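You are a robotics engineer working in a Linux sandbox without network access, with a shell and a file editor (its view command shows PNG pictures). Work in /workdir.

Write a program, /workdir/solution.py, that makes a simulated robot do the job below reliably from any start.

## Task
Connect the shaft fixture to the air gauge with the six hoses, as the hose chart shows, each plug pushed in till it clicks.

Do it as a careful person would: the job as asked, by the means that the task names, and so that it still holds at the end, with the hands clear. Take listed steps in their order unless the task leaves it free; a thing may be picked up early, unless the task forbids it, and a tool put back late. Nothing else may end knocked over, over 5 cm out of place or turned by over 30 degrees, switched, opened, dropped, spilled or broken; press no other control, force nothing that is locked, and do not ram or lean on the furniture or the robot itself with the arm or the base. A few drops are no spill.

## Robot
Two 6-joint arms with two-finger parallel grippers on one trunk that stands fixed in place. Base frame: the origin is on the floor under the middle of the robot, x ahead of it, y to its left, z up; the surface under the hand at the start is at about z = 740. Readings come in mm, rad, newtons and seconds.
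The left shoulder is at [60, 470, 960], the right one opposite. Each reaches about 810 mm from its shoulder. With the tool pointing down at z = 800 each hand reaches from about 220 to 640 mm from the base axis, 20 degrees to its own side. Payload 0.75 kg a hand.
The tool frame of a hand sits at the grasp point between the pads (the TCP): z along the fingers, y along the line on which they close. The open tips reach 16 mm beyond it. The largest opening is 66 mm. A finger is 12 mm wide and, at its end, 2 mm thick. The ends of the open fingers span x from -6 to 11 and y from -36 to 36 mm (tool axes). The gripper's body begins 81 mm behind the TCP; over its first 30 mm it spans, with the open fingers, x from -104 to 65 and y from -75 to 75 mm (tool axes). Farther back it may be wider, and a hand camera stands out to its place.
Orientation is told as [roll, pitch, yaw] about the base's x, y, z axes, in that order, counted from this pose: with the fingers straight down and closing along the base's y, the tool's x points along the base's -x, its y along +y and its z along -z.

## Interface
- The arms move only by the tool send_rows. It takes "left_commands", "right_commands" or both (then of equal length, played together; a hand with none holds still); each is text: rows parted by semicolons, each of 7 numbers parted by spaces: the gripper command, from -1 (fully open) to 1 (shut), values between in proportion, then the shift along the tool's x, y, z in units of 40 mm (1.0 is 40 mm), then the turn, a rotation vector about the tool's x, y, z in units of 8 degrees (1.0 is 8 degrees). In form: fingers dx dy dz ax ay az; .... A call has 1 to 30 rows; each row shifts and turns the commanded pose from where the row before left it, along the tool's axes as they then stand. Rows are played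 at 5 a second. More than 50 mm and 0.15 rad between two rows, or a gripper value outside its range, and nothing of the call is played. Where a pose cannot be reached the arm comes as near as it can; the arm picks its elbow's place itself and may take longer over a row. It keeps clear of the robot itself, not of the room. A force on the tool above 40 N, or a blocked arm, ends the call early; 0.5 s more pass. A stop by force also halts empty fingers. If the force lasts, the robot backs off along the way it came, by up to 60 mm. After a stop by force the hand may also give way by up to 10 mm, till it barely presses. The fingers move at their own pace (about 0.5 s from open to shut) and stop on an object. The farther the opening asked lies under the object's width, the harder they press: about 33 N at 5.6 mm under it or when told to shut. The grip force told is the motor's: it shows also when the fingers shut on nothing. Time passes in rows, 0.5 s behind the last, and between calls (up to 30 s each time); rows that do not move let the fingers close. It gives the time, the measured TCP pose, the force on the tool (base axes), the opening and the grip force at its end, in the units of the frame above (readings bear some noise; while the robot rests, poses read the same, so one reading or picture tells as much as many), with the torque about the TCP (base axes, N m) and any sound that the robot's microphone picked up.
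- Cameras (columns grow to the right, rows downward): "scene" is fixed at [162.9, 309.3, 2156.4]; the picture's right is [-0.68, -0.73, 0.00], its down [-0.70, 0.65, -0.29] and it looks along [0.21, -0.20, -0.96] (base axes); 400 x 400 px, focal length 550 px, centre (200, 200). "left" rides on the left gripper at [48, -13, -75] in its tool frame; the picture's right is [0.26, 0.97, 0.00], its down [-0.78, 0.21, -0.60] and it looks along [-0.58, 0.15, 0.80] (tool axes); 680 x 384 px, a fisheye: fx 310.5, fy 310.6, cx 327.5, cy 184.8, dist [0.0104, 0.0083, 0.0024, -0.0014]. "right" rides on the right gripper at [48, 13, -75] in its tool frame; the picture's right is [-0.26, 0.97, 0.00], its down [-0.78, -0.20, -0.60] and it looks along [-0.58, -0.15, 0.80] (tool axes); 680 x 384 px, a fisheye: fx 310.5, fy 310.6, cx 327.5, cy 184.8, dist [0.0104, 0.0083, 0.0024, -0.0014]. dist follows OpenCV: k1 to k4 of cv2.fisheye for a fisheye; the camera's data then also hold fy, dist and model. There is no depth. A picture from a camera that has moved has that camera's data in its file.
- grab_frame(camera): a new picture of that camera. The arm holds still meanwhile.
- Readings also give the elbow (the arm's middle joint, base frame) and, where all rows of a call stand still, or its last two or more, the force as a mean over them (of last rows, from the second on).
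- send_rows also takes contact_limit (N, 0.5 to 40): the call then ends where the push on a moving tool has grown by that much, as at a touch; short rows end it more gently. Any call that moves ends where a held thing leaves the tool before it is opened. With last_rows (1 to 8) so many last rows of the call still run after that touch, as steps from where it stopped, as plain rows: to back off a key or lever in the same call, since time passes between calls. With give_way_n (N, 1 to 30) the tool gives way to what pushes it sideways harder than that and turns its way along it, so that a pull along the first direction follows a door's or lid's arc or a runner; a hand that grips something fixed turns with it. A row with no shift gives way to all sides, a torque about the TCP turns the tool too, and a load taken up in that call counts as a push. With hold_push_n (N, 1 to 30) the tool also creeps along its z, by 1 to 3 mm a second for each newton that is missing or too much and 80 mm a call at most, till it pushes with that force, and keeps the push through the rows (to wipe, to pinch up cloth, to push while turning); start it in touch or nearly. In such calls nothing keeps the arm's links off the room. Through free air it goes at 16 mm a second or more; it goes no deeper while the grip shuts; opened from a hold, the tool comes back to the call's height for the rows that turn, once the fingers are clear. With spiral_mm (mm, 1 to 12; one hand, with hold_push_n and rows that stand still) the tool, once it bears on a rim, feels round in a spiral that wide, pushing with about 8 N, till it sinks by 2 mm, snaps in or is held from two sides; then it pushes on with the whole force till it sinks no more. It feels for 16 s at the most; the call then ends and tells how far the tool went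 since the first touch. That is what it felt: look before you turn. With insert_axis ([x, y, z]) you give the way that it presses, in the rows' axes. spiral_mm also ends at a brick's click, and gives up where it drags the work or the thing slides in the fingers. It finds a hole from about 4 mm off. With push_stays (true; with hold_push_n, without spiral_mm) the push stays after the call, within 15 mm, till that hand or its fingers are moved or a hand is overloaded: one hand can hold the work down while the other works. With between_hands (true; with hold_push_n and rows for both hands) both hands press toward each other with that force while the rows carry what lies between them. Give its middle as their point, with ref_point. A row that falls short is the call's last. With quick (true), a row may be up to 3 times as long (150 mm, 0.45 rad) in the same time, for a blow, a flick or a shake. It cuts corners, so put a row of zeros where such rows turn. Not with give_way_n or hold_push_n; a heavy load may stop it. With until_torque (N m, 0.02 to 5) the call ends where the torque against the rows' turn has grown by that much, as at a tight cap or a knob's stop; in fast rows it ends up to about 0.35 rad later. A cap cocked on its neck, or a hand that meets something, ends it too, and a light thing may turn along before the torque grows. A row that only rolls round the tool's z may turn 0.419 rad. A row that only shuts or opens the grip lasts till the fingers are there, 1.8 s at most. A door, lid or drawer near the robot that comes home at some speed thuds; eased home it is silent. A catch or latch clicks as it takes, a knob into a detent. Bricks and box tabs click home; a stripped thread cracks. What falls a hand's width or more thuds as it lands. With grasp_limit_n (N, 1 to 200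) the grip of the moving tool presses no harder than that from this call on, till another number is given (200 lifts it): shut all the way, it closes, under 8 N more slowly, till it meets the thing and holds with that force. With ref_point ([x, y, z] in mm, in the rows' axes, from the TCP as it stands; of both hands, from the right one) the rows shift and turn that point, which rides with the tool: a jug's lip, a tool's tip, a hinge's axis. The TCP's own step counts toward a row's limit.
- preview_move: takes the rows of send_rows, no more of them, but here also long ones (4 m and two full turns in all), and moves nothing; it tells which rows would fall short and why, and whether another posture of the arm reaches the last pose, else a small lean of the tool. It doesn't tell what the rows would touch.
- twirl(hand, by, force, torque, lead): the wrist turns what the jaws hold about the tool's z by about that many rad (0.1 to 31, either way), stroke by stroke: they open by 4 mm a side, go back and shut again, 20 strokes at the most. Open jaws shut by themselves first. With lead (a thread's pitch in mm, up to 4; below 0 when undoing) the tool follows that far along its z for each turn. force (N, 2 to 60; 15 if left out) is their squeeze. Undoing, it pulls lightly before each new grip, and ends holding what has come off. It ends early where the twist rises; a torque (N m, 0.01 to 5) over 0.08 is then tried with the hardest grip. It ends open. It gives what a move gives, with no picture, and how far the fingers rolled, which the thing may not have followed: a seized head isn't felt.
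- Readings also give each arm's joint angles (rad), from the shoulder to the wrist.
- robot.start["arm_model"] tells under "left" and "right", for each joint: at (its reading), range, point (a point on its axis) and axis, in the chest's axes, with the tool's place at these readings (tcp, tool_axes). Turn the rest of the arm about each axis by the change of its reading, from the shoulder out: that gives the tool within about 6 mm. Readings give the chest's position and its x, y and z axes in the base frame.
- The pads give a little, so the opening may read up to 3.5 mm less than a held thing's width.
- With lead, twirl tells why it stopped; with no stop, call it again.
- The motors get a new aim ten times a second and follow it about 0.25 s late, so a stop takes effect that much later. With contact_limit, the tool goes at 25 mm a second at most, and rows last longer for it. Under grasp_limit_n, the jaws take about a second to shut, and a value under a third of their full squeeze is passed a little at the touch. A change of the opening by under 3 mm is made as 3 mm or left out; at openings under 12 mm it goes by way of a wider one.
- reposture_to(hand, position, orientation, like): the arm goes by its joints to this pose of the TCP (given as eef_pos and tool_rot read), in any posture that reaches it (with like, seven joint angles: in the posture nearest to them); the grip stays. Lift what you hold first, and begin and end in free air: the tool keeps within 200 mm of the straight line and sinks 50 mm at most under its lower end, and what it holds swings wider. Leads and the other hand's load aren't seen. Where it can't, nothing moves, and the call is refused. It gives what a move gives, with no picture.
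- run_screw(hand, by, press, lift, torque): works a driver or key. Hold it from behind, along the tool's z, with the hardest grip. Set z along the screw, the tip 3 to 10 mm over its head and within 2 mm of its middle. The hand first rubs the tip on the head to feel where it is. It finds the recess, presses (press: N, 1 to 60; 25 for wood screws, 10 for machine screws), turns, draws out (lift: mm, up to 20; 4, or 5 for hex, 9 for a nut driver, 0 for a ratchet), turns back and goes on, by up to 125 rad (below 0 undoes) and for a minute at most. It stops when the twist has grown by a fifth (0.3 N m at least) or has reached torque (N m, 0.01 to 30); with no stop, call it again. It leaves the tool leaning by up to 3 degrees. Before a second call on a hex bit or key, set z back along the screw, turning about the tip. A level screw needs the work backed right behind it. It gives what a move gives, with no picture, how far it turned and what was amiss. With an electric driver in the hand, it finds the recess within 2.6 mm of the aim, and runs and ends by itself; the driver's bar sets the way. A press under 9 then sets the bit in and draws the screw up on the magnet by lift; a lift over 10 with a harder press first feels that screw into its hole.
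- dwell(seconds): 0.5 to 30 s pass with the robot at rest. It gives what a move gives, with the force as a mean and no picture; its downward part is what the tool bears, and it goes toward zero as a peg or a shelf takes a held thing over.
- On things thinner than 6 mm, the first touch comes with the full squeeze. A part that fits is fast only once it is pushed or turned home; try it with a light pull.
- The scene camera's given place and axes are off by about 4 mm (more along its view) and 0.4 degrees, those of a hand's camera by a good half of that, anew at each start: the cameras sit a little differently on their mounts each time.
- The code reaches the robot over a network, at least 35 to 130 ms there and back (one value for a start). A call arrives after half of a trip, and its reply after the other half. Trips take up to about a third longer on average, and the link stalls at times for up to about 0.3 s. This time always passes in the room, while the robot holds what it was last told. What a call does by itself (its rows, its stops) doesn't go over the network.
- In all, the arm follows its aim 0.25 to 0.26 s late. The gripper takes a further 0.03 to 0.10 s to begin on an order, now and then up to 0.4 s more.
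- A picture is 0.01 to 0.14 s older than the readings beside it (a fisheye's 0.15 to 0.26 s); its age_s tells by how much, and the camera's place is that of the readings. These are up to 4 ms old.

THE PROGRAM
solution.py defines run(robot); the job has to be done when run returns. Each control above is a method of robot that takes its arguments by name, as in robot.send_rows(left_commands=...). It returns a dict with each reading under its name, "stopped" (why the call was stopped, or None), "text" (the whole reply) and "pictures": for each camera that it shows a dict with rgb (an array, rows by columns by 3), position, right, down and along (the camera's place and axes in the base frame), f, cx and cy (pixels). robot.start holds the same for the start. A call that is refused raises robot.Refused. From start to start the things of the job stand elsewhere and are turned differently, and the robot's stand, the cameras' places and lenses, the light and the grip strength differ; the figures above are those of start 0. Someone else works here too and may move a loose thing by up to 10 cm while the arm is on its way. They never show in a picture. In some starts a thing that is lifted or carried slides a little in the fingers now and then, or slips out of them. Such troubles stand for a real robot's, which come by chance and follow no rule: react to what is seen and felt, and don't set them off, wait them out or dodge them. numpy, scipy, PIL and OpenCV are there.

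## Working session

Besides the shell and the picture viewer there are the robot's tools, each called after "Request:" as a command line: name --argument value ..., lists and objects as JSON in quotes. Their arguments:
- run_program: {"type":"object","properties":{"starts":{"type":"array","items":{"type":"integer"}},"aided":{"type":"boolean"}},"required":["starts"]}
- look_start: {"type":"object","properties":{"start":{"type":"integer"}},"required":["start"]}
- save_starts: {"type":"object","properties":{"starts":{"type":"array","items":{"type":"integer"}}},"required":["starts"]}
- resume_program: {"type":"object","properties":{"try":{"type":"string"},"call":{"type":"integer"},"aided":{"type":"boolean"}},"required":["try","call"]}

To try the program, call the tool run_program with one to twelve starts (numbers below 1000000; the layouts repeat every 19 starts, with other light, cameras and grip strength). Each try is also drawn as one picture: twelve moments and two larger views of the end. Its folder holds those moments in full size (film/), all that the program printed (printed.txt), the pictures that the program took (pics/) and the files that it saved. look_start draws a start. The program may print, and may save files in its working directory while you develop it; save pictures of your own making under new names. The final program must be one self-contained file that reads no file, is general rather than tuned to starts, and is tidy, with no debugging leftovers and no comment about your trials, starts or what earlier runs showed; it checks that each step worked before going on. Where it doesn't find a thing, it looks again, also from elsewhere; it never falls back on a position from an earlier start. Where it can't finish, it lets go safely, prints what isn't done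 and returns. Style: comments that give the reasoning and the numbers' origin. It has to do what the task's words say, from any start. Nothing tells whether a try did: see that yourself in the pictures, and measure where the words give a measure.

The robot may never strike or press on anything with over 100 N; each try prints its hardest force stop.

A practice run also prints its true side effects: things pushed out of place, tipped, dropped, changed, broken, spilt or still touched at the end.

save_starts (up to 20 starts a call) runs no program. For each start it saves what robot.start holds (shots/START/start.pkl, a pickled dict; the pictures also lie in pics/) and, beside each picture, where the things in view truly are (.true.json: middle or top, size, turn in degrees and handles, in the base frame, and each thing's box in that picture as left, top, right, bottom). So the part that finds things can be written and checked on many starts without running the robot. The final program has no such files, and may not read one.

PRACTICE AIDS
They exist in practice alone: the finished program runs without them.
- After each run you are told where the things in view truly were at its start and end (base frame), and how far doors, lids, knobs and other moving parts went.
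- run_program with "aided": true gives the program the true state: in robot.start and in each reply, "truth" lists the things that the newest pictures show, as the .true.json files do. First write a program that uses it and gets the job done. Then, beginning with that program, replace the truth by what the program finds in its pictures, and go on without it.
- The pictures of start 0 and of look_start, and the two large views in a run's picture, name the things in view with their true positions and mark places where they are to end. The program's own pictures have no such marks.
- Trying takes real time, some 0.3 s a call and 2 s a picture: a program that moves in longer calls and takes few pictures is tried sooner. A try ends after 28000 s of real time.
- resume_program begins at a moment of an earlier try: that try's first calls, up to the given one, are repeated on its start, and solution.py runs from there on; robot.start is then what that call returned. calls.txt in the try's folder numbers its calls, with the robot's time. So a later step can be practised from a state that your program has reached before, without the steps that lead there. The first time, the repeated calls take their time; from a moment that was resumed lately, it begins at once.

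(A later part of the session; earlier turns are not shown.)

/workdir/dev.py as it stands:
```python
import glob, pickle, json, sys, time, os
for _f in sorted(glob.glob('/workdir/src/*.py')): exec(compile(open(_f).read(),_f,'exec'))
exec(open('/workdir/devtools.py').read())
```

```bash
cd /workdir && ls && wc -l src/*.py dev.py devtools.py && cat src/10_base.py src/15_shapes.py
```

```text
__pycache__
ba.py
ba2.py
dev.py
devtools.py
face0.py
fr.py
lib0.py
mont.py
old
pics
runs
shots
solution.py
src
start0
t1.py
t10.py
t11.py
t12.py
t13.py
t14.py
t15.py
t16.py
t2.py
t3.py
t4.py
t5.py
t6.py
t7.py
t8.py
t9.py
v
  158 src/10_base.py
  124 src/15_shapes.py
  268 src/20_survey.py
  163 src/30_arm.py
   62 src/35_setup.py
    3 dev.py
   67 devtools.py
  845 total
import functools

import cv2
import numpy as np
from scipy.optimize import least_squares
from scipy.spatial import ConvexHull
from scipy.spatial.transform import Rotation

HANDS = ("left", "right")
UP = np.array([0.0, 0.0, 1.0])
TOOL_DOWN = np.diag([-1.0, 1.0, -1.0])      # the tool's axes at roll = pitch = yaw = 0
JOINTS = [0, 1, 3, 4, 5, 6]                 # the third of the seven listed joints is a dummy

BENCH_Z = 740.0
PITCH = 34.0
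SOCKET_Z = BENCH_Z + 45.0


def unit(v):
    v = np.asarray(v, float)
    return v / (np.linalg.norm(v, axis=-1, keepdims=True) + 1e-12)


def turn(rotvec):
    """Rotation matrix of a rotation vector."""
    return cv2.Rodrigues(np.asarray(rotvec, float))[0]


def rotvec(matrix):
    return Rotation.from_matrix(matrix).as_rotvec()


def nearest_rotation(matrix):
    u, _, vt = np.linalg.svd(matrix)
    return u @ vt


def heading(yaw):
    return np.array([np.cos(yaw), np.sin(yaw), 0.0])


def tool_axes(lean, yaw=0.0, roll=0.0):
    """Tool axes with the fingertips leaning forward along `yaw`, rolled about that line."""
    return Rotation.from_euler("ZXY", [yaw, roll, -lean]).as_matrix() @ TOOL_DOWN


class Camera:
    """A picture with its lens and its place (axes as columns: right, down, along)."""

    def __init__(self, data):
        self.rgb = np.asarray(data["rgb"])[..., :3]
        self.focal = np.array([data["f"], data.get("fy", data["f"])], float)
        self.centre = np.array([data["cx"], data["cy"]], float)
        self.dist = data.get("dist") if data.get("model") == "fisheye" else None
        self.R = nearest_rotation(np.array([data["right"], data["down"], data["along"]], float).T)
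        self.p = np.array(data["position"], float)

    def _stretch(self, angle):
        k, a = self.dist, angle * angle
        return 1 + a * (k[0] + a * (k[1] + a * (k[2] + a * k[3])))

    def pixel_of(self, q):
        """Pixel of a point given in the camera's own axes."""
        if self.dist is None:
            scale = 1 / np.maximum(q[..., 2], 1e-6)
        else:
            r = np.hypot(q[..., 0], q[..., 1]) + 1e-9
            angle = np.minimum(np.arctan2(r, q[..., 2]), 1.5)
            scale = angle * self._stretch(angle) / r
        return q[..., :2] * scale[..., None] * self.focal + self.centre

    def project(self, points):
        return self.pixel_of((np.asarray(points, float) - self.p) @ self.R)

    def ray_of(self, pixels):
        """Unit rays, in the camera's own axes."""
        xy = (np.asarray(pixels, float) - self.centre) / self.focal
        r = np.linalg.norm(xy, axis=-1, keepdims=True) + 1e-9
        angle = np.arctan(r) if self.dist is None else r
        if self.dist is not None:
            for _ in range(6):
                angle = r / self._stretch(angle)
        return np.concatenate([xy / r * np.sin(angle), np.cos(angle)], axis=-1)

    def rays(self, pixels):
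        return self.ray_of(pixels) @ self.R.T

    def shows(self, points):
        """Which points fall into the picture, and inside the fisheye's round field."""
        uv = self.project(points)
        inside = ((uv > 2) & (uv < np.array(self.rgb.shape[1::-1]) - 3)).all(-1)
        return inside & (np.linalg.norm(uv - self.centre, axis=-1) < 335)

    def log_rgb(self):
        return np.log(cv2.GaussianBlur(self.rgb.astype(np.float32), (0, 0), 0.7) + 15)

    def sample(self, points, image=None):
        """The picture's values at an array (rows, columns, 3) of points; 0 outside."""
        uv = self.project(points).astype(np.float32)
        image = self.rgb if image is None else image
        return cv2.remap(image, uv[..., 0], uv[..., 1], cv2.INTER_LINEAR)


def plane_grid(origin, across, down, half_width, half_height, step):
    """Points of a plane as a picture: `across` along its columns, `down` along its rows."""
    u = np.arange(-round(half_width / step), round(half_width / step) + 1) * step
    v = np.arange(-round(half_height / step), round(half_height / step) + 1) * step
    return origin + u[None, :, None] * across + v[:, None, None] * down


class Chain:
    """An arm's kinematics, from the arm model that the robot tells."""

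    def __init__(self, model, chest):
        self.at = np.array(model["at"])[JOINTS]
        self.points = np.array(model["point"])[JOINTS] + chest
        self.axes = unit(np.array(model["axis"])[JOINTS])
        self.limits = np.array(model["range"])[JOINTS]
        self.tcp = np.array(model["tcp"]) + chest
        self.tool = nearest_rotation(np.array(model["tool_axes"]).T)
        self.shoulder, elbow, wrist = self.points[[1, 2, 4]]
        self.links = np.linalg.norm([elbow - self.shoulder, wrist - elbow], axis=1)
        self.wrist_in_tool = (wrist - self.tcp) @ self.tool

    def forward(self, q):
        """Tool position and axes, and a point on and the direction of each joint's axis."""
        R, t, points, axes = np.eye(3), np.zeros(3), [], []
        for point, axis, angle in zip(self.points, self.axes, q - self.at):
            points.append(R @ point + t)
            axes.append(R @ axis)
            step = turn(axis * angle)
            t, R = t + R @ (point - step @ point), R @ step
        return R @ self.tcp + t, R @ self.tool, np.array(points), np.array(axes)

    def stretch(self, p, R):
        """How many mm the wrist lies short of the arm's full length."""
        return self.links.sum() - np.linalg.norm(p + R @ self.wrist_in_tool - self.shoulder)

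    def inverse(self, p, R):
        """Joint angles for a pose, with the elbow up and the wrist bent down; None if too far."""
        if self.stretch(p, R) < 0.5:
            return None
        line = p + R @ self.wrist_in_tool - self.shoulder
        span, (upper, fore) = np.linalg.norm(line), self.links
        radial = unit(np.cross(self.axes[1], UP))
        rise = [np.arctan2(link[2], link @ radial) for link in np.diff(self.points[[1, 2, 4]], axis=0)]
        upper_rise = np.arcsin(line[2] / span) + np.arccos((upper ** 2 + span ** 2 - fore ** 2) / (2 * upper * span))
        bend = np.arccos((span ** 2 - upper ** 2 - fore ** 2) / (2 * upper * fore))
        swing = np.arctan2(line[1], line[0]) - np.arctan2(radial[1], radial[0])
        q = np.r_[self.at[:3] + [swing * self.axes[0, 2], rise[0] - upper_rise, bend - (rise[0] - rise[1])], 0, 0, 0]
        # With the wrist straight, its three turns are Euler angles about the forearm.
        _, straight, _, axes = self.forward(q)
        basis = nearest_rotation(np.c_[np.cross(axes[4], axes[3]), axes[4], axes[3]])
        m = basis.T @ R @ straight.T @ basis
        q[3:] = np.arctan2(m[1, 2], m[0, 2]), np.arccos(np.clip(m[2, 2], -1, 1)), np.arctan2(m[2, 1], -m[2, 0])
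        q[5] *= np.sign(axes[3] @ axes[5])
        return q
class Solid:
    """A convex body, given by its corners."""

    def __init__(self, corners):
        self.corners = np.array(corners, float)
        hull = ConvexHull(self.corners)
        self.planes = np.unique(hull.equations.round(5), axis=0)
        normals = hull.equations[:, :3]
        pairs = [(i, j, np.delete(hull.simplices[i], k)) for i, row in enumerate(hull.neighbors)
                 for k, j in enumerate(row) if i < j and normals[i] @ normals[j] < 0.999]
        self.edges = np.array([self.corners[ends] for _, _, ends in pairs])
        self.sides = np.array([normals[[i, j]] for i, j, _ in pairs])

    def outline(self, eye, creases=True):
        """The edges that show from `eye`, cut into pieces of 5 mm at most."""
        facing = (unit(eye - self.edges[:, :1]) * self.sides).sum(-1) > 0
        sharp = creases & ((self.sides[:, 0] * self.sides[:, 1]).sum(-1) < 0.75)
        pieces = []
        for a, b in self.edges[facing.any(1) & (sharp | ~facing.all(1))]:
            cuts = np.linspace(a, b, int(np.ceil(np.linalg.norm(b - a) / 5)) + 1)
            pieces += zip(cuts, cuts[1:])
        return np.array(pieces).reshape(-1, 2, 3)

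    def hides(self, eye, points, margin=-0.2):
        """Which lines of sight pass through the body, grown by `margin` mm."""
        outside = self.planes[:, :3] @ eye + self.planes[:, 3] - margin
        rate = (points - eye) @ self.planes[:, :3].T + 1e-9
        crossing = -outside / rate
        return np.where(rate < 0, crossing, 0).max(-1) < np.where(rate > 0, crossing, 1).min(-1).clip(max=1)


def lathe(sides, *rings):
    """A body round the x axis through rings of (x, radius), with a corner on the y axis."""
    angles = np.arange(sides) * 2 * np.pi / sides
    return Solid([(x, r * np.cos(a), r * np.sin(a)) for x, r in rings for a in angles])


# A plug, as measured in the hand cameras' pictures, with its middle at 0 and its tip at +x:
# brass nipple, brass hexagon (14 mm across the flats), coloured boot.
PLUG_TIP, PLUG_SHOULDER, PLUG_RADIUS = 25.0, 11.0, 7.0
PLUG = (lathe(16, (PLUG_TIP, 4.0), (PLUG_SHOULDER, 4.0)),
        lathe(6, (PLUG_SHOULDER, 8.08), (-13.0, 8.08)),
        lathe(16, (-13.0, 6.5), (-17.0, 6.2), (-25.0, 4.0)))


FINGERTIP = np.array([3.0, 0.0, 16.0])      # middle of the fingers' end edge, in the tool frame


def finger(side, opening):
    """A finger's wedge and its knuckle in the tool frame, as triangulated in the pictures."""
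    wedge = [(-1.9, 0.2, 16), (7.8, 0.2, 16), (-1.9, 2.1, 16), (7.8, 2.1, 16),
             (-33.6, 8.9, -75), (26.7, 2, -75), (-10, 40, -75), (26.7, 40.6, -75)]
    knuckle = [(x, y, z) for y in (3, 28) for x, z in ((20, -44), (27, -47), (29, -56), (22, -75), (10, -75))]
    return [Solid((np.array(part) + [0, opening / 2, 0]) * [1, side, 1]) for part in (wedge, knuckle)]


@functools.lru_cache(maxsize=None)
def fingers(opening):
    return finger(1, opening) + finger(-1, opening)


def edge_strength(view, pieces, reach):
    """How much the colour changes across each piece of edge, at offsets of up to `reach` pixels.

    Gives the pieces' unit normals in the picture, their lengths, and the strengths (0 to 1) at
    steps of a quarter pixel. Logarithms make a change count alike in light and shade.
    """
    ends = view.project(pieces)
    along = ends[:, 1] - ends[:, 0]
    normals = unit(along[:, ::-1] * [1, -1])
    offsets = np.arange(-4 * reach - 3, 4 * reach + 4) / 4
    change = 0
    for share in (0.1, 0.3, 0.5, 0.7, 0.9):
        uv = ((ends[:, 0] + share * along)[:, None] + offsets[:, None] * normals[:, None]).astype(np.float32)
        line = cv2.remap(view.log_rgb, uv[..., 0], uv[..., 1], cv2.INTER_LINEAR, borderMode=cv2.BORDER_REPLICATE)
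        change = change + (line[:, 6:] - line[:, :-6]) / 5
    change = np.linalg.norm(change, axis=-1)
    return normals, np.linalg.norm(along, axis=1), change / (change + 0.15)


def fit_edges(view, pieces_at, pose_of, x, spread):
    """Lay a body's edges on those of a picture; gives the best x and the edges' mean strength.

    pose_of(x) places the body, pieces_at(p, R) lists its visible edges (in its own frame), and
    `spread` tells how far each number of x may be off. Many trial values are scored at once,
    since each shifts each piece of edge along its normal in proportion.
    """
    first, x, spread = np.array(x, float), np.array(x, float), np.array(spread, float)
    draws = np.random.default_rng(0).normal(size=(2500, len(x)))
    draws[0] = 0
    strength = 0.0
    for scale in (1.0, 0.4, 0.15, 0.06):
        p, R = pose_of(x)
        pieces = pieces_at(p, R)
        pieces = pieces[view.shows(p + pieces.mean(1) @ R.T)]
        if len(pieces) < 8:
            return x, 0.0
        middles = [view.project(q + pieces.mean(1) @ S.T) for q, S in map(pose_of, [x, *(x + np.diag(spread) / 50)])]
        moves = (np.array(middles[1:]) - middles[0]) * 50
        reach = int(min(40, 2 + 3 * scale * np.linalg.norm(moves, axis=(0, 2)).max()))
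        normals, lengths, table = edge_strength(view, p + pieces @ R.T, reach)
        steps = scale * draws
        cells = np.rint(4 * (steps @ (moves * normals).sum(-1) + reach)).astype(int).clip(0, 8 * reach)
        scores = table[np.arange(len(pieces)), cells] @ lengths / lengths.sum()
        best = np.argmax(scores - 0.003 * (((x - first) / spread + steps) ** 2).sum(1))
        x, strength = x + steps[best] * spread, scores[best]
    return x, strength


def plug_edges(view, p, R):
    """The pieces of edge that a plug at this pose shows, past itself and past the fingers."""
    eye = (view.p - p) @ R
    pieces = np.concatenate([part.outline(eye) for part in PLUG])
    middles = pieces.mean(1)
    hidden = np.any([part.hides(eye, middles) for part in PLUG], axis=0)
    return pieces[~hidden & ~view.behind_fingers(p + middles @ R.T, 0.3)]


def finger_edges(view, p, R):
    """The outline of the fingers' ends against the bench, with the tool at this pose."""
    eye, parts = (view.p - p) @ R, fingers(round(view.width, 1))
    pieces = np.concatenate([wedge.outline(eye, creases=False) for wedge in parts[::2]])
    middles = pieces.mean(1)
    return pieces[(middles[:, 2] > -30) & ~np.any([knuckle.hides(eye, middles, 2) for knuckle in parts[1::2]], axis=0)]
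```

```bash
cd /workdir && cat src/20_survey.py
```

```text
def socket_pattern(step):
    """A socket's yellowness: a hexagon 19 mm across the flats round a 9 mm hole."""
    fine = step / 4
    n = (2 * round(13 / step) + 1) * 4
    u, v = np.meshgrid(*[(np.arange(n) - (n - 1) / 2) * fine] * 2)
    ring = (np.maximum(np.abs(u), np.abs(u) / 2 + np.abs(v) * 0.866) < 9.5) & (np.hypot(u, v) > 4.6)
    small = cv2.resize(ring.astype(np.float32), (n // 4, n // 4), interpolation=cv2.INTER_AREA)
    return cv2.GaussianBlur(small, (0, 0), 0.6 / step)


def yellowness(rgb):
    rgb = rgb.astype(np.float32)
    return rgb[..., 0] - rgb[..., 2]


def peak(score):
    """Column and row of a map's maximum, to a fraction of a cell; None on the map's rim."""
    row, col = np.unravel_index(np.argmax(score), score.shape)
    if not (0 < row < score.shape[0] - 1 and 0 < col < score.shape[1] - 1):
        return None

    def vertex(a, b, c):
        return 0.5 * (a - c) / (a - 2 * b + c - 1e-9)
    return np.array([col + vertex(*score[row, col - 1:col + 2]), row + vertex(*score[row - 1:row + 2, col])])


def is_brass_ring(view, centre, across):
    """Tells a socket from a label with a round letter: brass has hardly any blue in it."""
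    angles = np.arange(12)[None, :, None] * np.pi / 6
    ring = view.sample(centre + 7.2 * (np.cos(angles) * across + np.sin(angles) * UP))[0]
    red, _, blue = np.median(ring, axis=0)
    return blue < 0.5 * red


def socket_candidates(view):
    """Pixels that look like a socket, with the distance that their size suggests."""
    pattern, image, found = socket_pattern(1.5), yellowness(view.rgb), []
    ahead = unit(view.R[:, 2] * [1, 1, 0])
    for distance in 110 * 1.17 ** np.arange(9):
        centre = view.p + ahead * distance
        centre[2] = SOCKET_Z
        grid = plane_grid(centre, np.cross(ahead, UP), -UP, 1.3 * distance, 110, 1.5)
        flat = view.sample(grid, image)
        score = cv2.matchTemplate(flat, pattern, cv2.TM_CCOEFF_NORMED)
        depth = cv2.matchTemplate(flat, pattern - pattern.mean(), cv2.TM_CCORR) / (pattern.var() * pattern.size)
        best = (score == cv2.dilate(score, np.ones((9, 9)))) & (score > 0.62) & (depth > 14)
        for row, col in zip(*np.nonzero(best)):
            point = grid[row + len(pattern) // 2, col + len(pattern) // 2]
            if is_brass_ring(view, point, np.cross(ahead, UP)):
                found.append((score[row, col], point))
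    kept = []
    for _, point in sorted(found, key=lambda f: -f[0]):
        reach = np.linalg.norm(point - view.p)
        if all(np.linalg.norm(unit(point - view.p) - unit(k - view.p)) > 8 / reach for k in kept):
            kept.append(point)
    return np.array(kept).reshape(-1, 3)


def socket_rows(view):
    """Runs of three or more evenly spaced sockets, each as points from left to right."""
    spots = socket_candidates(view)
    rays, reach = unit(spots - view.p), np.linalg.norm(spots - view.p, axis=1)
    rows = []
    for mid in range(len(spots)):
        near = [i for i in range(len(spots)) if i != mid and np.linalg.norm(rays[i] - rays[mid]) < 50 / reach[mid]]
        for a in near:
            for b in near:
                if rays[a, 1] <= rays[b, 1]:
                    continue
                # The middle one is the mean of its neighbours, and these are two pitches apart.
                (s, t), *_ = np.linalg.lstsq(np.c_[rays[a], rays[b]], 2 * rays[mid], rcond=None)
                if min(s, t) <= 0:
                    continue
                scale = 2 * PITCH / np.linalg.norm(s * rays[a] - t * rays[b])
                line = np.r_[scale * rays[mid], unit(t * rays[b] - s * rays[a])]
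                if abs(np.log(scale / reach[mid])) < 0.3 and line[4] < -0.7:
                    rows.append(grow_row(line, rays))
    kept = []
    for members, points in sorted(rows, key=lambda r: -len(r[0])):
        if len(members) >= 3 and not any(set(members) & set(m) for m, _ in kept):
            kept.append((members, points))
    return [view.p + points for _, points in kept]


def block_name(view, row):
    """The fixture's face is dark blue; the gauge's is about as light as its labels."""
    between = (row[1:] + row[:-1])[None] / 2
    face = np.median(view.sample(between + 12 * UP)[0], axis=0)
    across = unit(row[-1] - row[0])
    label = np.median(view.sample(row[None] + 24 * UP + 8 * across)[0], axis=0)
    return "fixture" if face[0] < 0.62 * label[0] else "gauge"


def grow_row(line, rays):
    """Extend a line (point, direction) pitch by pitch over the rays that lie on it."""
    steps, members = [], []
    for step in (0, 1, -1, 2, -2, 3, -3, 4, -4):
        point = line[:3] + step * PITCH * line[3:]
        miss = np.linalg.norm(np.cross(rays, point), axis=1)
        if miss.min() > 3.0 or (step and step - np.sign(step) not in steps):
            continue
        steps.append(step)
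        members.append(int(miss.argmin()))
        if len(steps) >= 3:
            def misses(x):
                points = x[:3] + np.outer(steps, unit(x[3:])) * PITCH
                return np.r_[(unit(points) - rays[members]).ravel() * 300, np.linalg.norm(x[3:]) - 1]
            line = least_squares(misses, line).x
            line[3:] = unit(line[3:])
    return members, line[:3] + np.outer(sorted(steps), line[3:]) * PITCH


class Survey:
    """Where the sockets are, and how the arms' readings differ from the truth.

    The readings' error behaves like a constant offset of each joint plus an offset of the
    camera on its mount. Both are fitted, with the places of the two blocks, to all sockets
    seen so far. The layout of x: per arm 6 joint offsets, 3 mount shifts and 3 mount turns;
    per block x, y of its middle and its yaw; then the height of the sockets.
    """
    ARM = {"left": 0, "right": 12}
    BLOCK = {"fixture": 24, "gauge": 27}
    HEIGHT = 30

    def __init__(self, chains):
        self.chains = chains
        arm = np.r_[np.radians([1.5, 0.5, 0.4, 2.5, 2.5, 2.5]), [3.0] * 3, np.radians([0.3] * 3)]
        self.spread = np.r_[arm, arm, [1e3, 1e3, 1.0] * 2, 0.3]
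        self.x = np.zeros(len(self.spread))
        self.x[self.HEIGHT] = SOCKET_Z
        self.prior = self.x.copy()
        self.known = set()
        self.sightings = []
        self.anchors = {}

    def offsets(self, hand):
        return self.x[self.ARM[hand]:][:6]

    def block(self, name):
        """Middle of a block's row of sockets, and the direction in which plugs go in."""
        x, y, yaw = self.x[self.BLOCK[name]:][:3]
        return np.array([x, y, self.x[self.HEIGHT]]), heading(yaw)

    def socket(self, name, index):
        middle, inward = self.block(name)
        return middle + np.cross(inward, UP) * PITCH * (index - 2.5)

    def place(self, view):
        """Give a hand's view its true place, and the true tool pose at that moment."""
        x = self.x[self.ARM[view.hand]:][:12]
        chain = self.chains[view.hand]
        read_p, read_R, _, _ = chain.forward(view.q)
        p, R, view.joint_points, view.joint_axes = chain.forward(view.q + x[:6])
        change = R @ read_R.T
        view.p = p + change @ (view.told_p - read_p) + R @ x[6:9]
        view.R = turn(R @ x[9:12]) @ change @ view.told_R
        view.tool_R = change @ view.told_R @ view.mount_R.T
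        view.tool_p = view.p - view.tool_R @ (view.mount_p + x[6:9])
        return view

    def anchor(self, view):
        """Tie the camera's mount to the fingertips that it sees; tells whether they were clear."""
        shift, strength = fit_edges(view, lambda p, R: finger_edges(view, p, R),
                                    lambda x: (view.tool_p + view.tool_R @ x, view.tool_R), np.zeros(3), [3.5] * 3)
        if strength < 0.65:
            return False
        jac = np.zeros((3, len(self.x)))
        arm = self.ARM[view.hand]
        jac[:, arm + 6:arm + 12] = np.c_[np.eye(3), np.cross(np.eye(3), FINGERTIP - view.mount_p).T]
        self.anchors[view.hand] = jac, jac @ self.x - shift
        self.fit()
        return True

    def adopt(self, name, points, view):
        """Take in a view of a block's whole row, which leaves no doubt which socket is which."""
        if name not in self.known:
            across = points[-1] - points[0]
            start = self.BLOCK[name]
            self.x[start:start + 3] = self.prior[start:start + 3] = \
                *points.mean(0)[:2], np.arctan2(across[0], -across[1])
            self.known.add(name)
        self.add(view, [(name, i, pixel) for i, pixel in enumerate(view.project(points))])
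        self.sightings.pop()
        self.observe(view, [name], 4)

    def measure(self, view, name, index, reach):
        """Pixel of a socket, sought within `reach` mm of where it should be; None if hidden."""
        inward, step = self.block(name)[1], 0.5
        centre = self.socket(name, index)
        if unit(centre - view.p) @ inward < 0.55:
            return None
        pattern = socket_pattern(step)
        across = np.cross(inward, UP)
        flat = view.sample(plane_grid(centre, across, -UP, 13 + reach, 13 + reach, step), yellowness(view.rgb))
        score = cv2.matchTemplate(flat, pattern, cv2.TM_CCOEFF_NORMED)
        spot = peak(score)
        if spot is None or score.max() < 0.8:
            return None
        u, v = (spot - (len(score) - 1) / 2) * step
        return view.project(centre + u * across - v * UP)

    def observe(self, view, names, reach, skip=()):
        """Add the sockets of these blocks that a view shows; tells how many there were."""
        seen = [(name, i, self.measure(view, name, i, reach))
                for name in names for i in range(6) if (name, i) not in skip]
        seen = [s for s in seen if s[2] is not None]
        if seen:
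            self.add(view, seen)
        return len(seen)

    def add(self, view, seen):
        self.sightings.append((view, seen))
        self.fit()
        self.place(view)

    def fit(self):
        """Gauss-Newton with priors. A view's errors are partly shared by its points: the
        model of the arm is good to about 0.35 mm and 0.07 degrees, a point to 0.3 pixels."""
        wobble = np.r_[[0.35] * 3, np.radians([0.07] * 3)]
        for _ in range(4):
            normal = np.diag(self.spread ** -2.0)
            pull = (self.prior - self.x) / self.spread ** 2
            for jac, value in self.anchors.values():
                normal += jac.T @ jac / 0.4 ** 2
                pull += jac.T @ (value - jac @ self.x) / 0.4 ** 2
            for view, seen in self.sightings:
                self.place(view)
                jac, shared, miss = self._linearise(view, seen)
                noise = shared * wobble ** 2 @ shared.T
                weight = np.linalg.inv(noise + 0.3 ** 2 * np.eye(len(miss)))
                if self.sightings[-1][0] is not view:
                    weight /= max(1.0, miss @ weight @ miss / (4 * len(miss)))
                normal += jac.T @ weight @ jac
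                pull += jac.T @ weight @ miss
            self.x += np.linalg.solve(normal, pull)

    def _linearise(self, view, seen):
        points = np.array([self.socket(name, i) for name, i, _ in seen])
        pixels = view.project(points)
        by_point = np.stack([(view.project(points + 0.01 * e) - pixels) / 0.01 for e in np.eye(3)], -1)
        by_turn = np.cross(by_point, (points - view.p)[:, None])
        jac = np.zeros((len(seen), 2, len(self.x)))
        arm = self.ARM[view.hand]
        jac[..., arm:arm + 6] = by_turn @ view.joint_axes.T \
            - by_point @ np.cross(view.joint_axes, view.p - view.joint_points).T
        jac[..., arm + 6:arm + 9] = -by_point @ view.tool_R
        jac[..., arm + 9:arm + 12] = by_turn @ view.tool_R
        jac[..., self.HEIGHT] = by_point[..., 2]
        for k, (name, i, _) in enumerate(seen):
            start = self.BLOCK[name]
            jac[k, :, start:start + 2] = by_point[k, :, :2]
            jac[k, :, start + 2] = by_point[k] @ self.block(name)[1] * PITCH * (i - 2.5)
        miss = np.array([pixel for _, _, pixel in seen]) - pixels
        return jac.reshape(-1, len(self.x)), np.concatenate([by_point, by_turn], -1).reshape(-1, 6), miss.ravel()


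class HandView(Camera):
    """A hand camera's picture with the arm's readings; Survey.place gives it its true place."""

    def __init__(self, data, hand, q, width, mount):
        super().__init__(data)
        self.hand, self.q, self.width = hand, q, width
        self.told_p, self.told_R = self.p, self.R
        self.mount_p, self.mount_R = mount

    def behind_fingers(self, points, margin):
        eye, points = (self.p - self.tool_p) @ self.tool_R, (points - self.tool_p) @ self.tool_R
        return np.any([part.hides(eye, points, margin) for part in fingers(round(self.width))], axis=0)
```

```bash
cd /workdir && cat src/30_arm.py src/35_setup.py
```

```text
def axes_of(rpy):
    return Rotation.from_euler("xyz", rpy).as_matrix() @ TOOL_DOWN


def poses_between(start, end, step):
    """Poses along a straight line, at most `step` mm and 0.11 rad apart; without the start."""
    (p, R), twist = start, rotvec(start[1].T @ end[1])
    count = int(np.ceil(max(1, np.linalg.norm(end[0] - p) / step, np.linalg.norm(twist) / 0.11)))
    return [(p + (end[0] - p) * share, R @ turn(twist * share)) for share in np.arange(1, count + 1) / count]


class Setback(Exception):
    """A step did not work; the job goes on with another attempt."""


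class Arm:
    """One arm, moved in true coordinates.

    Each joint follows its aim like a spring with friction: it sags under the arm's weight and
    trails by a band of friction. Aims are set ahead by both, which are learnt on the way; to
    push, they are set further by the joint's share of the force over its stiffness.
    """
    # N m/rad, from how far each joint trailed while the tool pushed on a socket.
    STIFFNESS = np.array([70.0, 265.0, 227.0, 57.0, 180.0, 20.0])

    def __init__(self, rig, hand):
        self.rig, self.hand = rig, hand
        self.side = 1 if hand == "left" else -1
        self.chain = rig.survey.chains[hand]
        self.aim = p, R = self.read_pose()
        self.opening = 66.0
        self.blocks = []        # those on which this arm is calibrated
        camera = Camera(rig.robot.start["pictures"][hand])
        self.mount = R.T @ (camera.p - p), R.T @ camera.R
        self.sag = np.array([0.0, -18.0, -7.0, -2.0, 0.0, 0.0]) / 1000
        self.band = np.array([3.5, 9.0, 7.0, 1.5, 1.5, 2.5]) / 1000
        self.doubt = np.tile(np.diag([6.0, 2.5]) ** 2 / 1e6, (3, 1, 1))

    def reading(self, name):
        return self.rig.readings[f"{self.hand}_{name}"]

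    def read_pose(self):
        return np.array(self.reading("eef_pos"), float), axes_of(self.reading("tool_rot"))

    @property
    def q(self):
        return np.array(self.reading("joint angles"))[JOINTS]

    def pose(self):
        """The tool's true position and axes."""
        p, R = self.read_pose()
        read_p, read_R, _, _ = self.chain.forward(self.q)
        true_p, true_R, _, _ = self.chain.forward(self.q + self.rig.survey.offsets(self.hand))
        change = true_R @ read_R.T
        return true_p + change @ (p - read_p), change @ R

    def solve(self, p, R):
        """Joint readings at which the tool truly has this pose; None if out of reach."""
        q = self.chain.inverse(p, R)
        return None if q is None else q - self.rig.survey.offsets(self.hand)

    def reaches(self, p, R, slack=12.0):
        """In reach, with the wrist clear of its straight, singular position and of its limits."""
        if self.chain.stretch(p, R) < slack:
            return False
        q = self.solve(p, R)
        low, high = self.chain.limits.T
        return q[4] > 0.25 and abs(q[3]) < 1.9 and bool(np.all((low + 0.15 < q) & (q < high - 0.15)))

    def play(self, aims, rest, **options):
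        """Send the joints through these aims, then hold still for `rest` rows."""
        rows = []
        for q in aims:
            for p, R in poses_between(self.aim, self.chain.forward(q)[:2], 47):
                was_p, was_R = self.aim
                rows.append(np.r_[(p - was_p) @ was_R / 40, np.degrees(rotvec(was_R.T @ R)) / 8])
                self.aim = p, R
        rows += [np.zeros(6)] * rest
        for first in range(0, len(rows), 30):
            text = ";".join(" ".join(f"{x:.5f}" for x in (1 - self.opening / 33, *row))
                            for row in rows[first:first + 30])
            reply = self.rig.note(self.rig.robot.send_rows(**{f"{self.hand}_commands": text}, **options))
            if reply["stopped"]:
                self.aim = self.read_pose()
                raise Setback(reply["stopped"])

    def move(self, *poses, step=35, rest=1, free=True, **options):
        """Go in straight lines through true poses; `free` says that nothing is touched at the end."""
        last = self.pose()
        q, trailing, aims = self.solve(*last), np.zeros(6), []
        begin = q
        for pose in poses:
            for p, R in poses_between(last, pose, step):
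                ahead = self.solve(p, R)
                if ahead is None or q is None:
                    raise Setback("out of reach")
                trailing = np.clip(trailing + (ahead - q) / 0.001, -1, 1)
                aims.append(ahead + self.sag + self.band * trailing)
                q = ahead
            last = pose
        self.play(aims, rest, **options)
        if self.q[4] < 0 or abs(self.q[3] - q[3]) > 1.5:
            raise Setback("the wrist has flipped over")
        if free:
            self._learn(q - self.solve(*self.pose()), trailing, np.abs(q - begin).max())

    def _learn(self, miss, trailing, travel):
        """Kalman filters for sag and band of the three big joints; the aims carry 2 mrad of noise."""
        miss = np.clip(miss, -0.012, 0.012)
        for joint in np.flatnonzero(np.abs(trailing[:3]) == 1):
            doubt, row = self.doubt[joint], np.array([1.0, trailing[joint]])
            doubt[0, 0] += 0.001 ** 2 + (0.01 * travel) ** 2
            gain = doubt @ row / (row @ doubt @ row + 0.002 ** 2)
            self.sag[joint] += gain[0] * miss[joint]
            self.band[joint] = np.clip(self.band[joint] + gain[1] * miss[joint], 0.001, 0.02)
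            doubt -= np.outer(gain, row @ doubt)
        self.sag[3:] += 0.1 * miss[3:].clip(-0.005, 0.005)

    def settle(self, p, R, within, step=15):
        """Go to a pose, and correct until the fingertips are `within` so many mm of their place."""
        for _ in range(5):
            self.move((p, R), step=step, rest=1)
            here, axes = self.pose()
            if np.linalg.norm(here - p + (axes - R) @ FINGERTIP) < within:
                return

    def unwind(self, p, R):
        """Go by the joints to a pose in free air, in the usual posture; this also fixes the aim."""
        q = self.solve(p, R) + self.sag
        self.aim = p, R = self.chain.forward(q)[:2]
        self.rig.note(self.rig.robot.reposture_to(
            hand=self.hand, position=p.tolist(), like=np.insert(q, 2, 0.0).tolist(),
            orientation=Rotation.from_matrix(R @ TOOL_DOWN).as_euler("xyz").tolist()))

    def grip(self, opening, rest=3):
        self.opening = opening
        self.play([], rest)

    def look(self):
        data = self.rig.robot.grab_frame(camera=self.hand)["pictures"][self.hand]
        return self.rig.survey.place(HandView(data, self.hand, self.q, self.reading("width"), self.mount))

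    def facing(self, target, distance, R, through=(-8.0, 0.0, -10.0)):
        """The pose in which the camera sees `target` at this distance, past a point of the tool
        frame: by default the middle of the gap between the fingers."""
        eye = self.mount[0]
        return target - R @ (eye + distance * unit(through - eye)), R


class Rig:
    """The robot, with its latest readings."""

    def __init__(self, robot):
        self.robot, self.readings = robot, robot.start
        chest = np.round(robot.start["chest position"])
        self.survey = Survey({hand: Chain(robot.start["arm_model"][hand], chest) for hand in HANDS})
        self.arms = {hand: Arm(self, hand) for hand in HANDS}
        self.clicks = 0

    def note(self, reply):
        self.readings = reply
        self.clicks += "snap" in str(reply.get("heard")) or "click" in str(reply.get("heard"))
        return reply
def parked(arm):
    """Beside the work and above everything, out of the other arm's way."""
    return np.array([300.0, arm.side * 400.0, 940.0]), tool_axes(0.0)


def anchor_camera(arm):
    """Look at the fingers against the bench, half open, from one place after another."""
    arm.opening = 40.0
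    for y in (400.0, 330.0, 260.0):
        arm.move((np.array([300.0, arm.side * y, 880.0]), tool_axes(np.radians(-5))), rest=3)
        if arm.rig.survey.anchor(arm.look()):
            break
    arm.opening = 66.0


def sight_whole_row(arm, name, row):
    """From part of a block's row, find a view that has all six sockets between the fingers."""
    for shift in (0, 0, 45, -45, 90, -90):
        across = unit(row[-1] - row[0])
        R = tool_axes(np.radians(28), np.radians(-8) * arm.side)
        pose = arm.facing(row.mean(0) + shift * across, 275, R)
        if not arm.reaches(*pose):
            continue
        arm.move(pose, rest=3)
        view = arm.look()
        rows = [r for r in socket_rows(view) if block_name(view, r) == name]
        if rows and len(rows[0]) == 6:
            arm.rig.survey.adopt(name, rows[0], view)
            return True
        if rows and not shift:
            row = rows[0]
    return False


def calibrate_on(arm, name, views):
    """Look at a block from different sides; each view narrows down the arm's offsets."""
    survey = arm.rig.survey
    for along, distance, lean, yaw, roll in views:
        middle, inward = survey.block(name)
        R = tool_axes(*np.radians([lean, arm.side * yaw, arm.side * roll]))
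        pose = arm.facing(middle + np.cross(UP, inward) * arm.side * along, distance, R)
        if arm.reaches(*pose):
            arm.move(pose, rest=3)
            survey.observe(arm.look(), [name], 13)


# Views of a block: the point looked at (mm toward the arm's own side), the camera's distance,
# and the tool's lean, yaw and roll (degrees). They grow in boldness as the doubt shrinks.
FIRST_VIEWS = ((10, 220, 24, -14, -6), (30, 190, 15, -5, 8), (20, 210, 20, -38, 0), (50, 170, 28, 22, -15),
               (60, 130, 25, 0, 0), (0, 130, 27, -5, -14))
FURTHER_VIEWS = ((50, 190, 22, -25, 0), (60, 130, 27, 0, -10))


def survey_blocks(arm, sweep):
    """Find the blocks that have sockets on this arm's side, and calibrate the arm on them."""
    for x, y, z in sweep:
        arm.move((np.array([x, arm.side * y, z]), tool_axes(np.radians(28), np.radians(-8) * arm.side)), rest=3)
        view = arm.look()
        for name, row in [(block_name(view, row), row) for row in socket_rows(view)]:
            if name not in arm.blocks and (arm.side * row[:, 1]).max() > -80 and sight_whole_row(arm, name, row):
                calibrate_on(arm, name, FURTHER_VIEWS if arm.blocks else FIRST_VIEWS)
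                arm.blocks.append(name)
```

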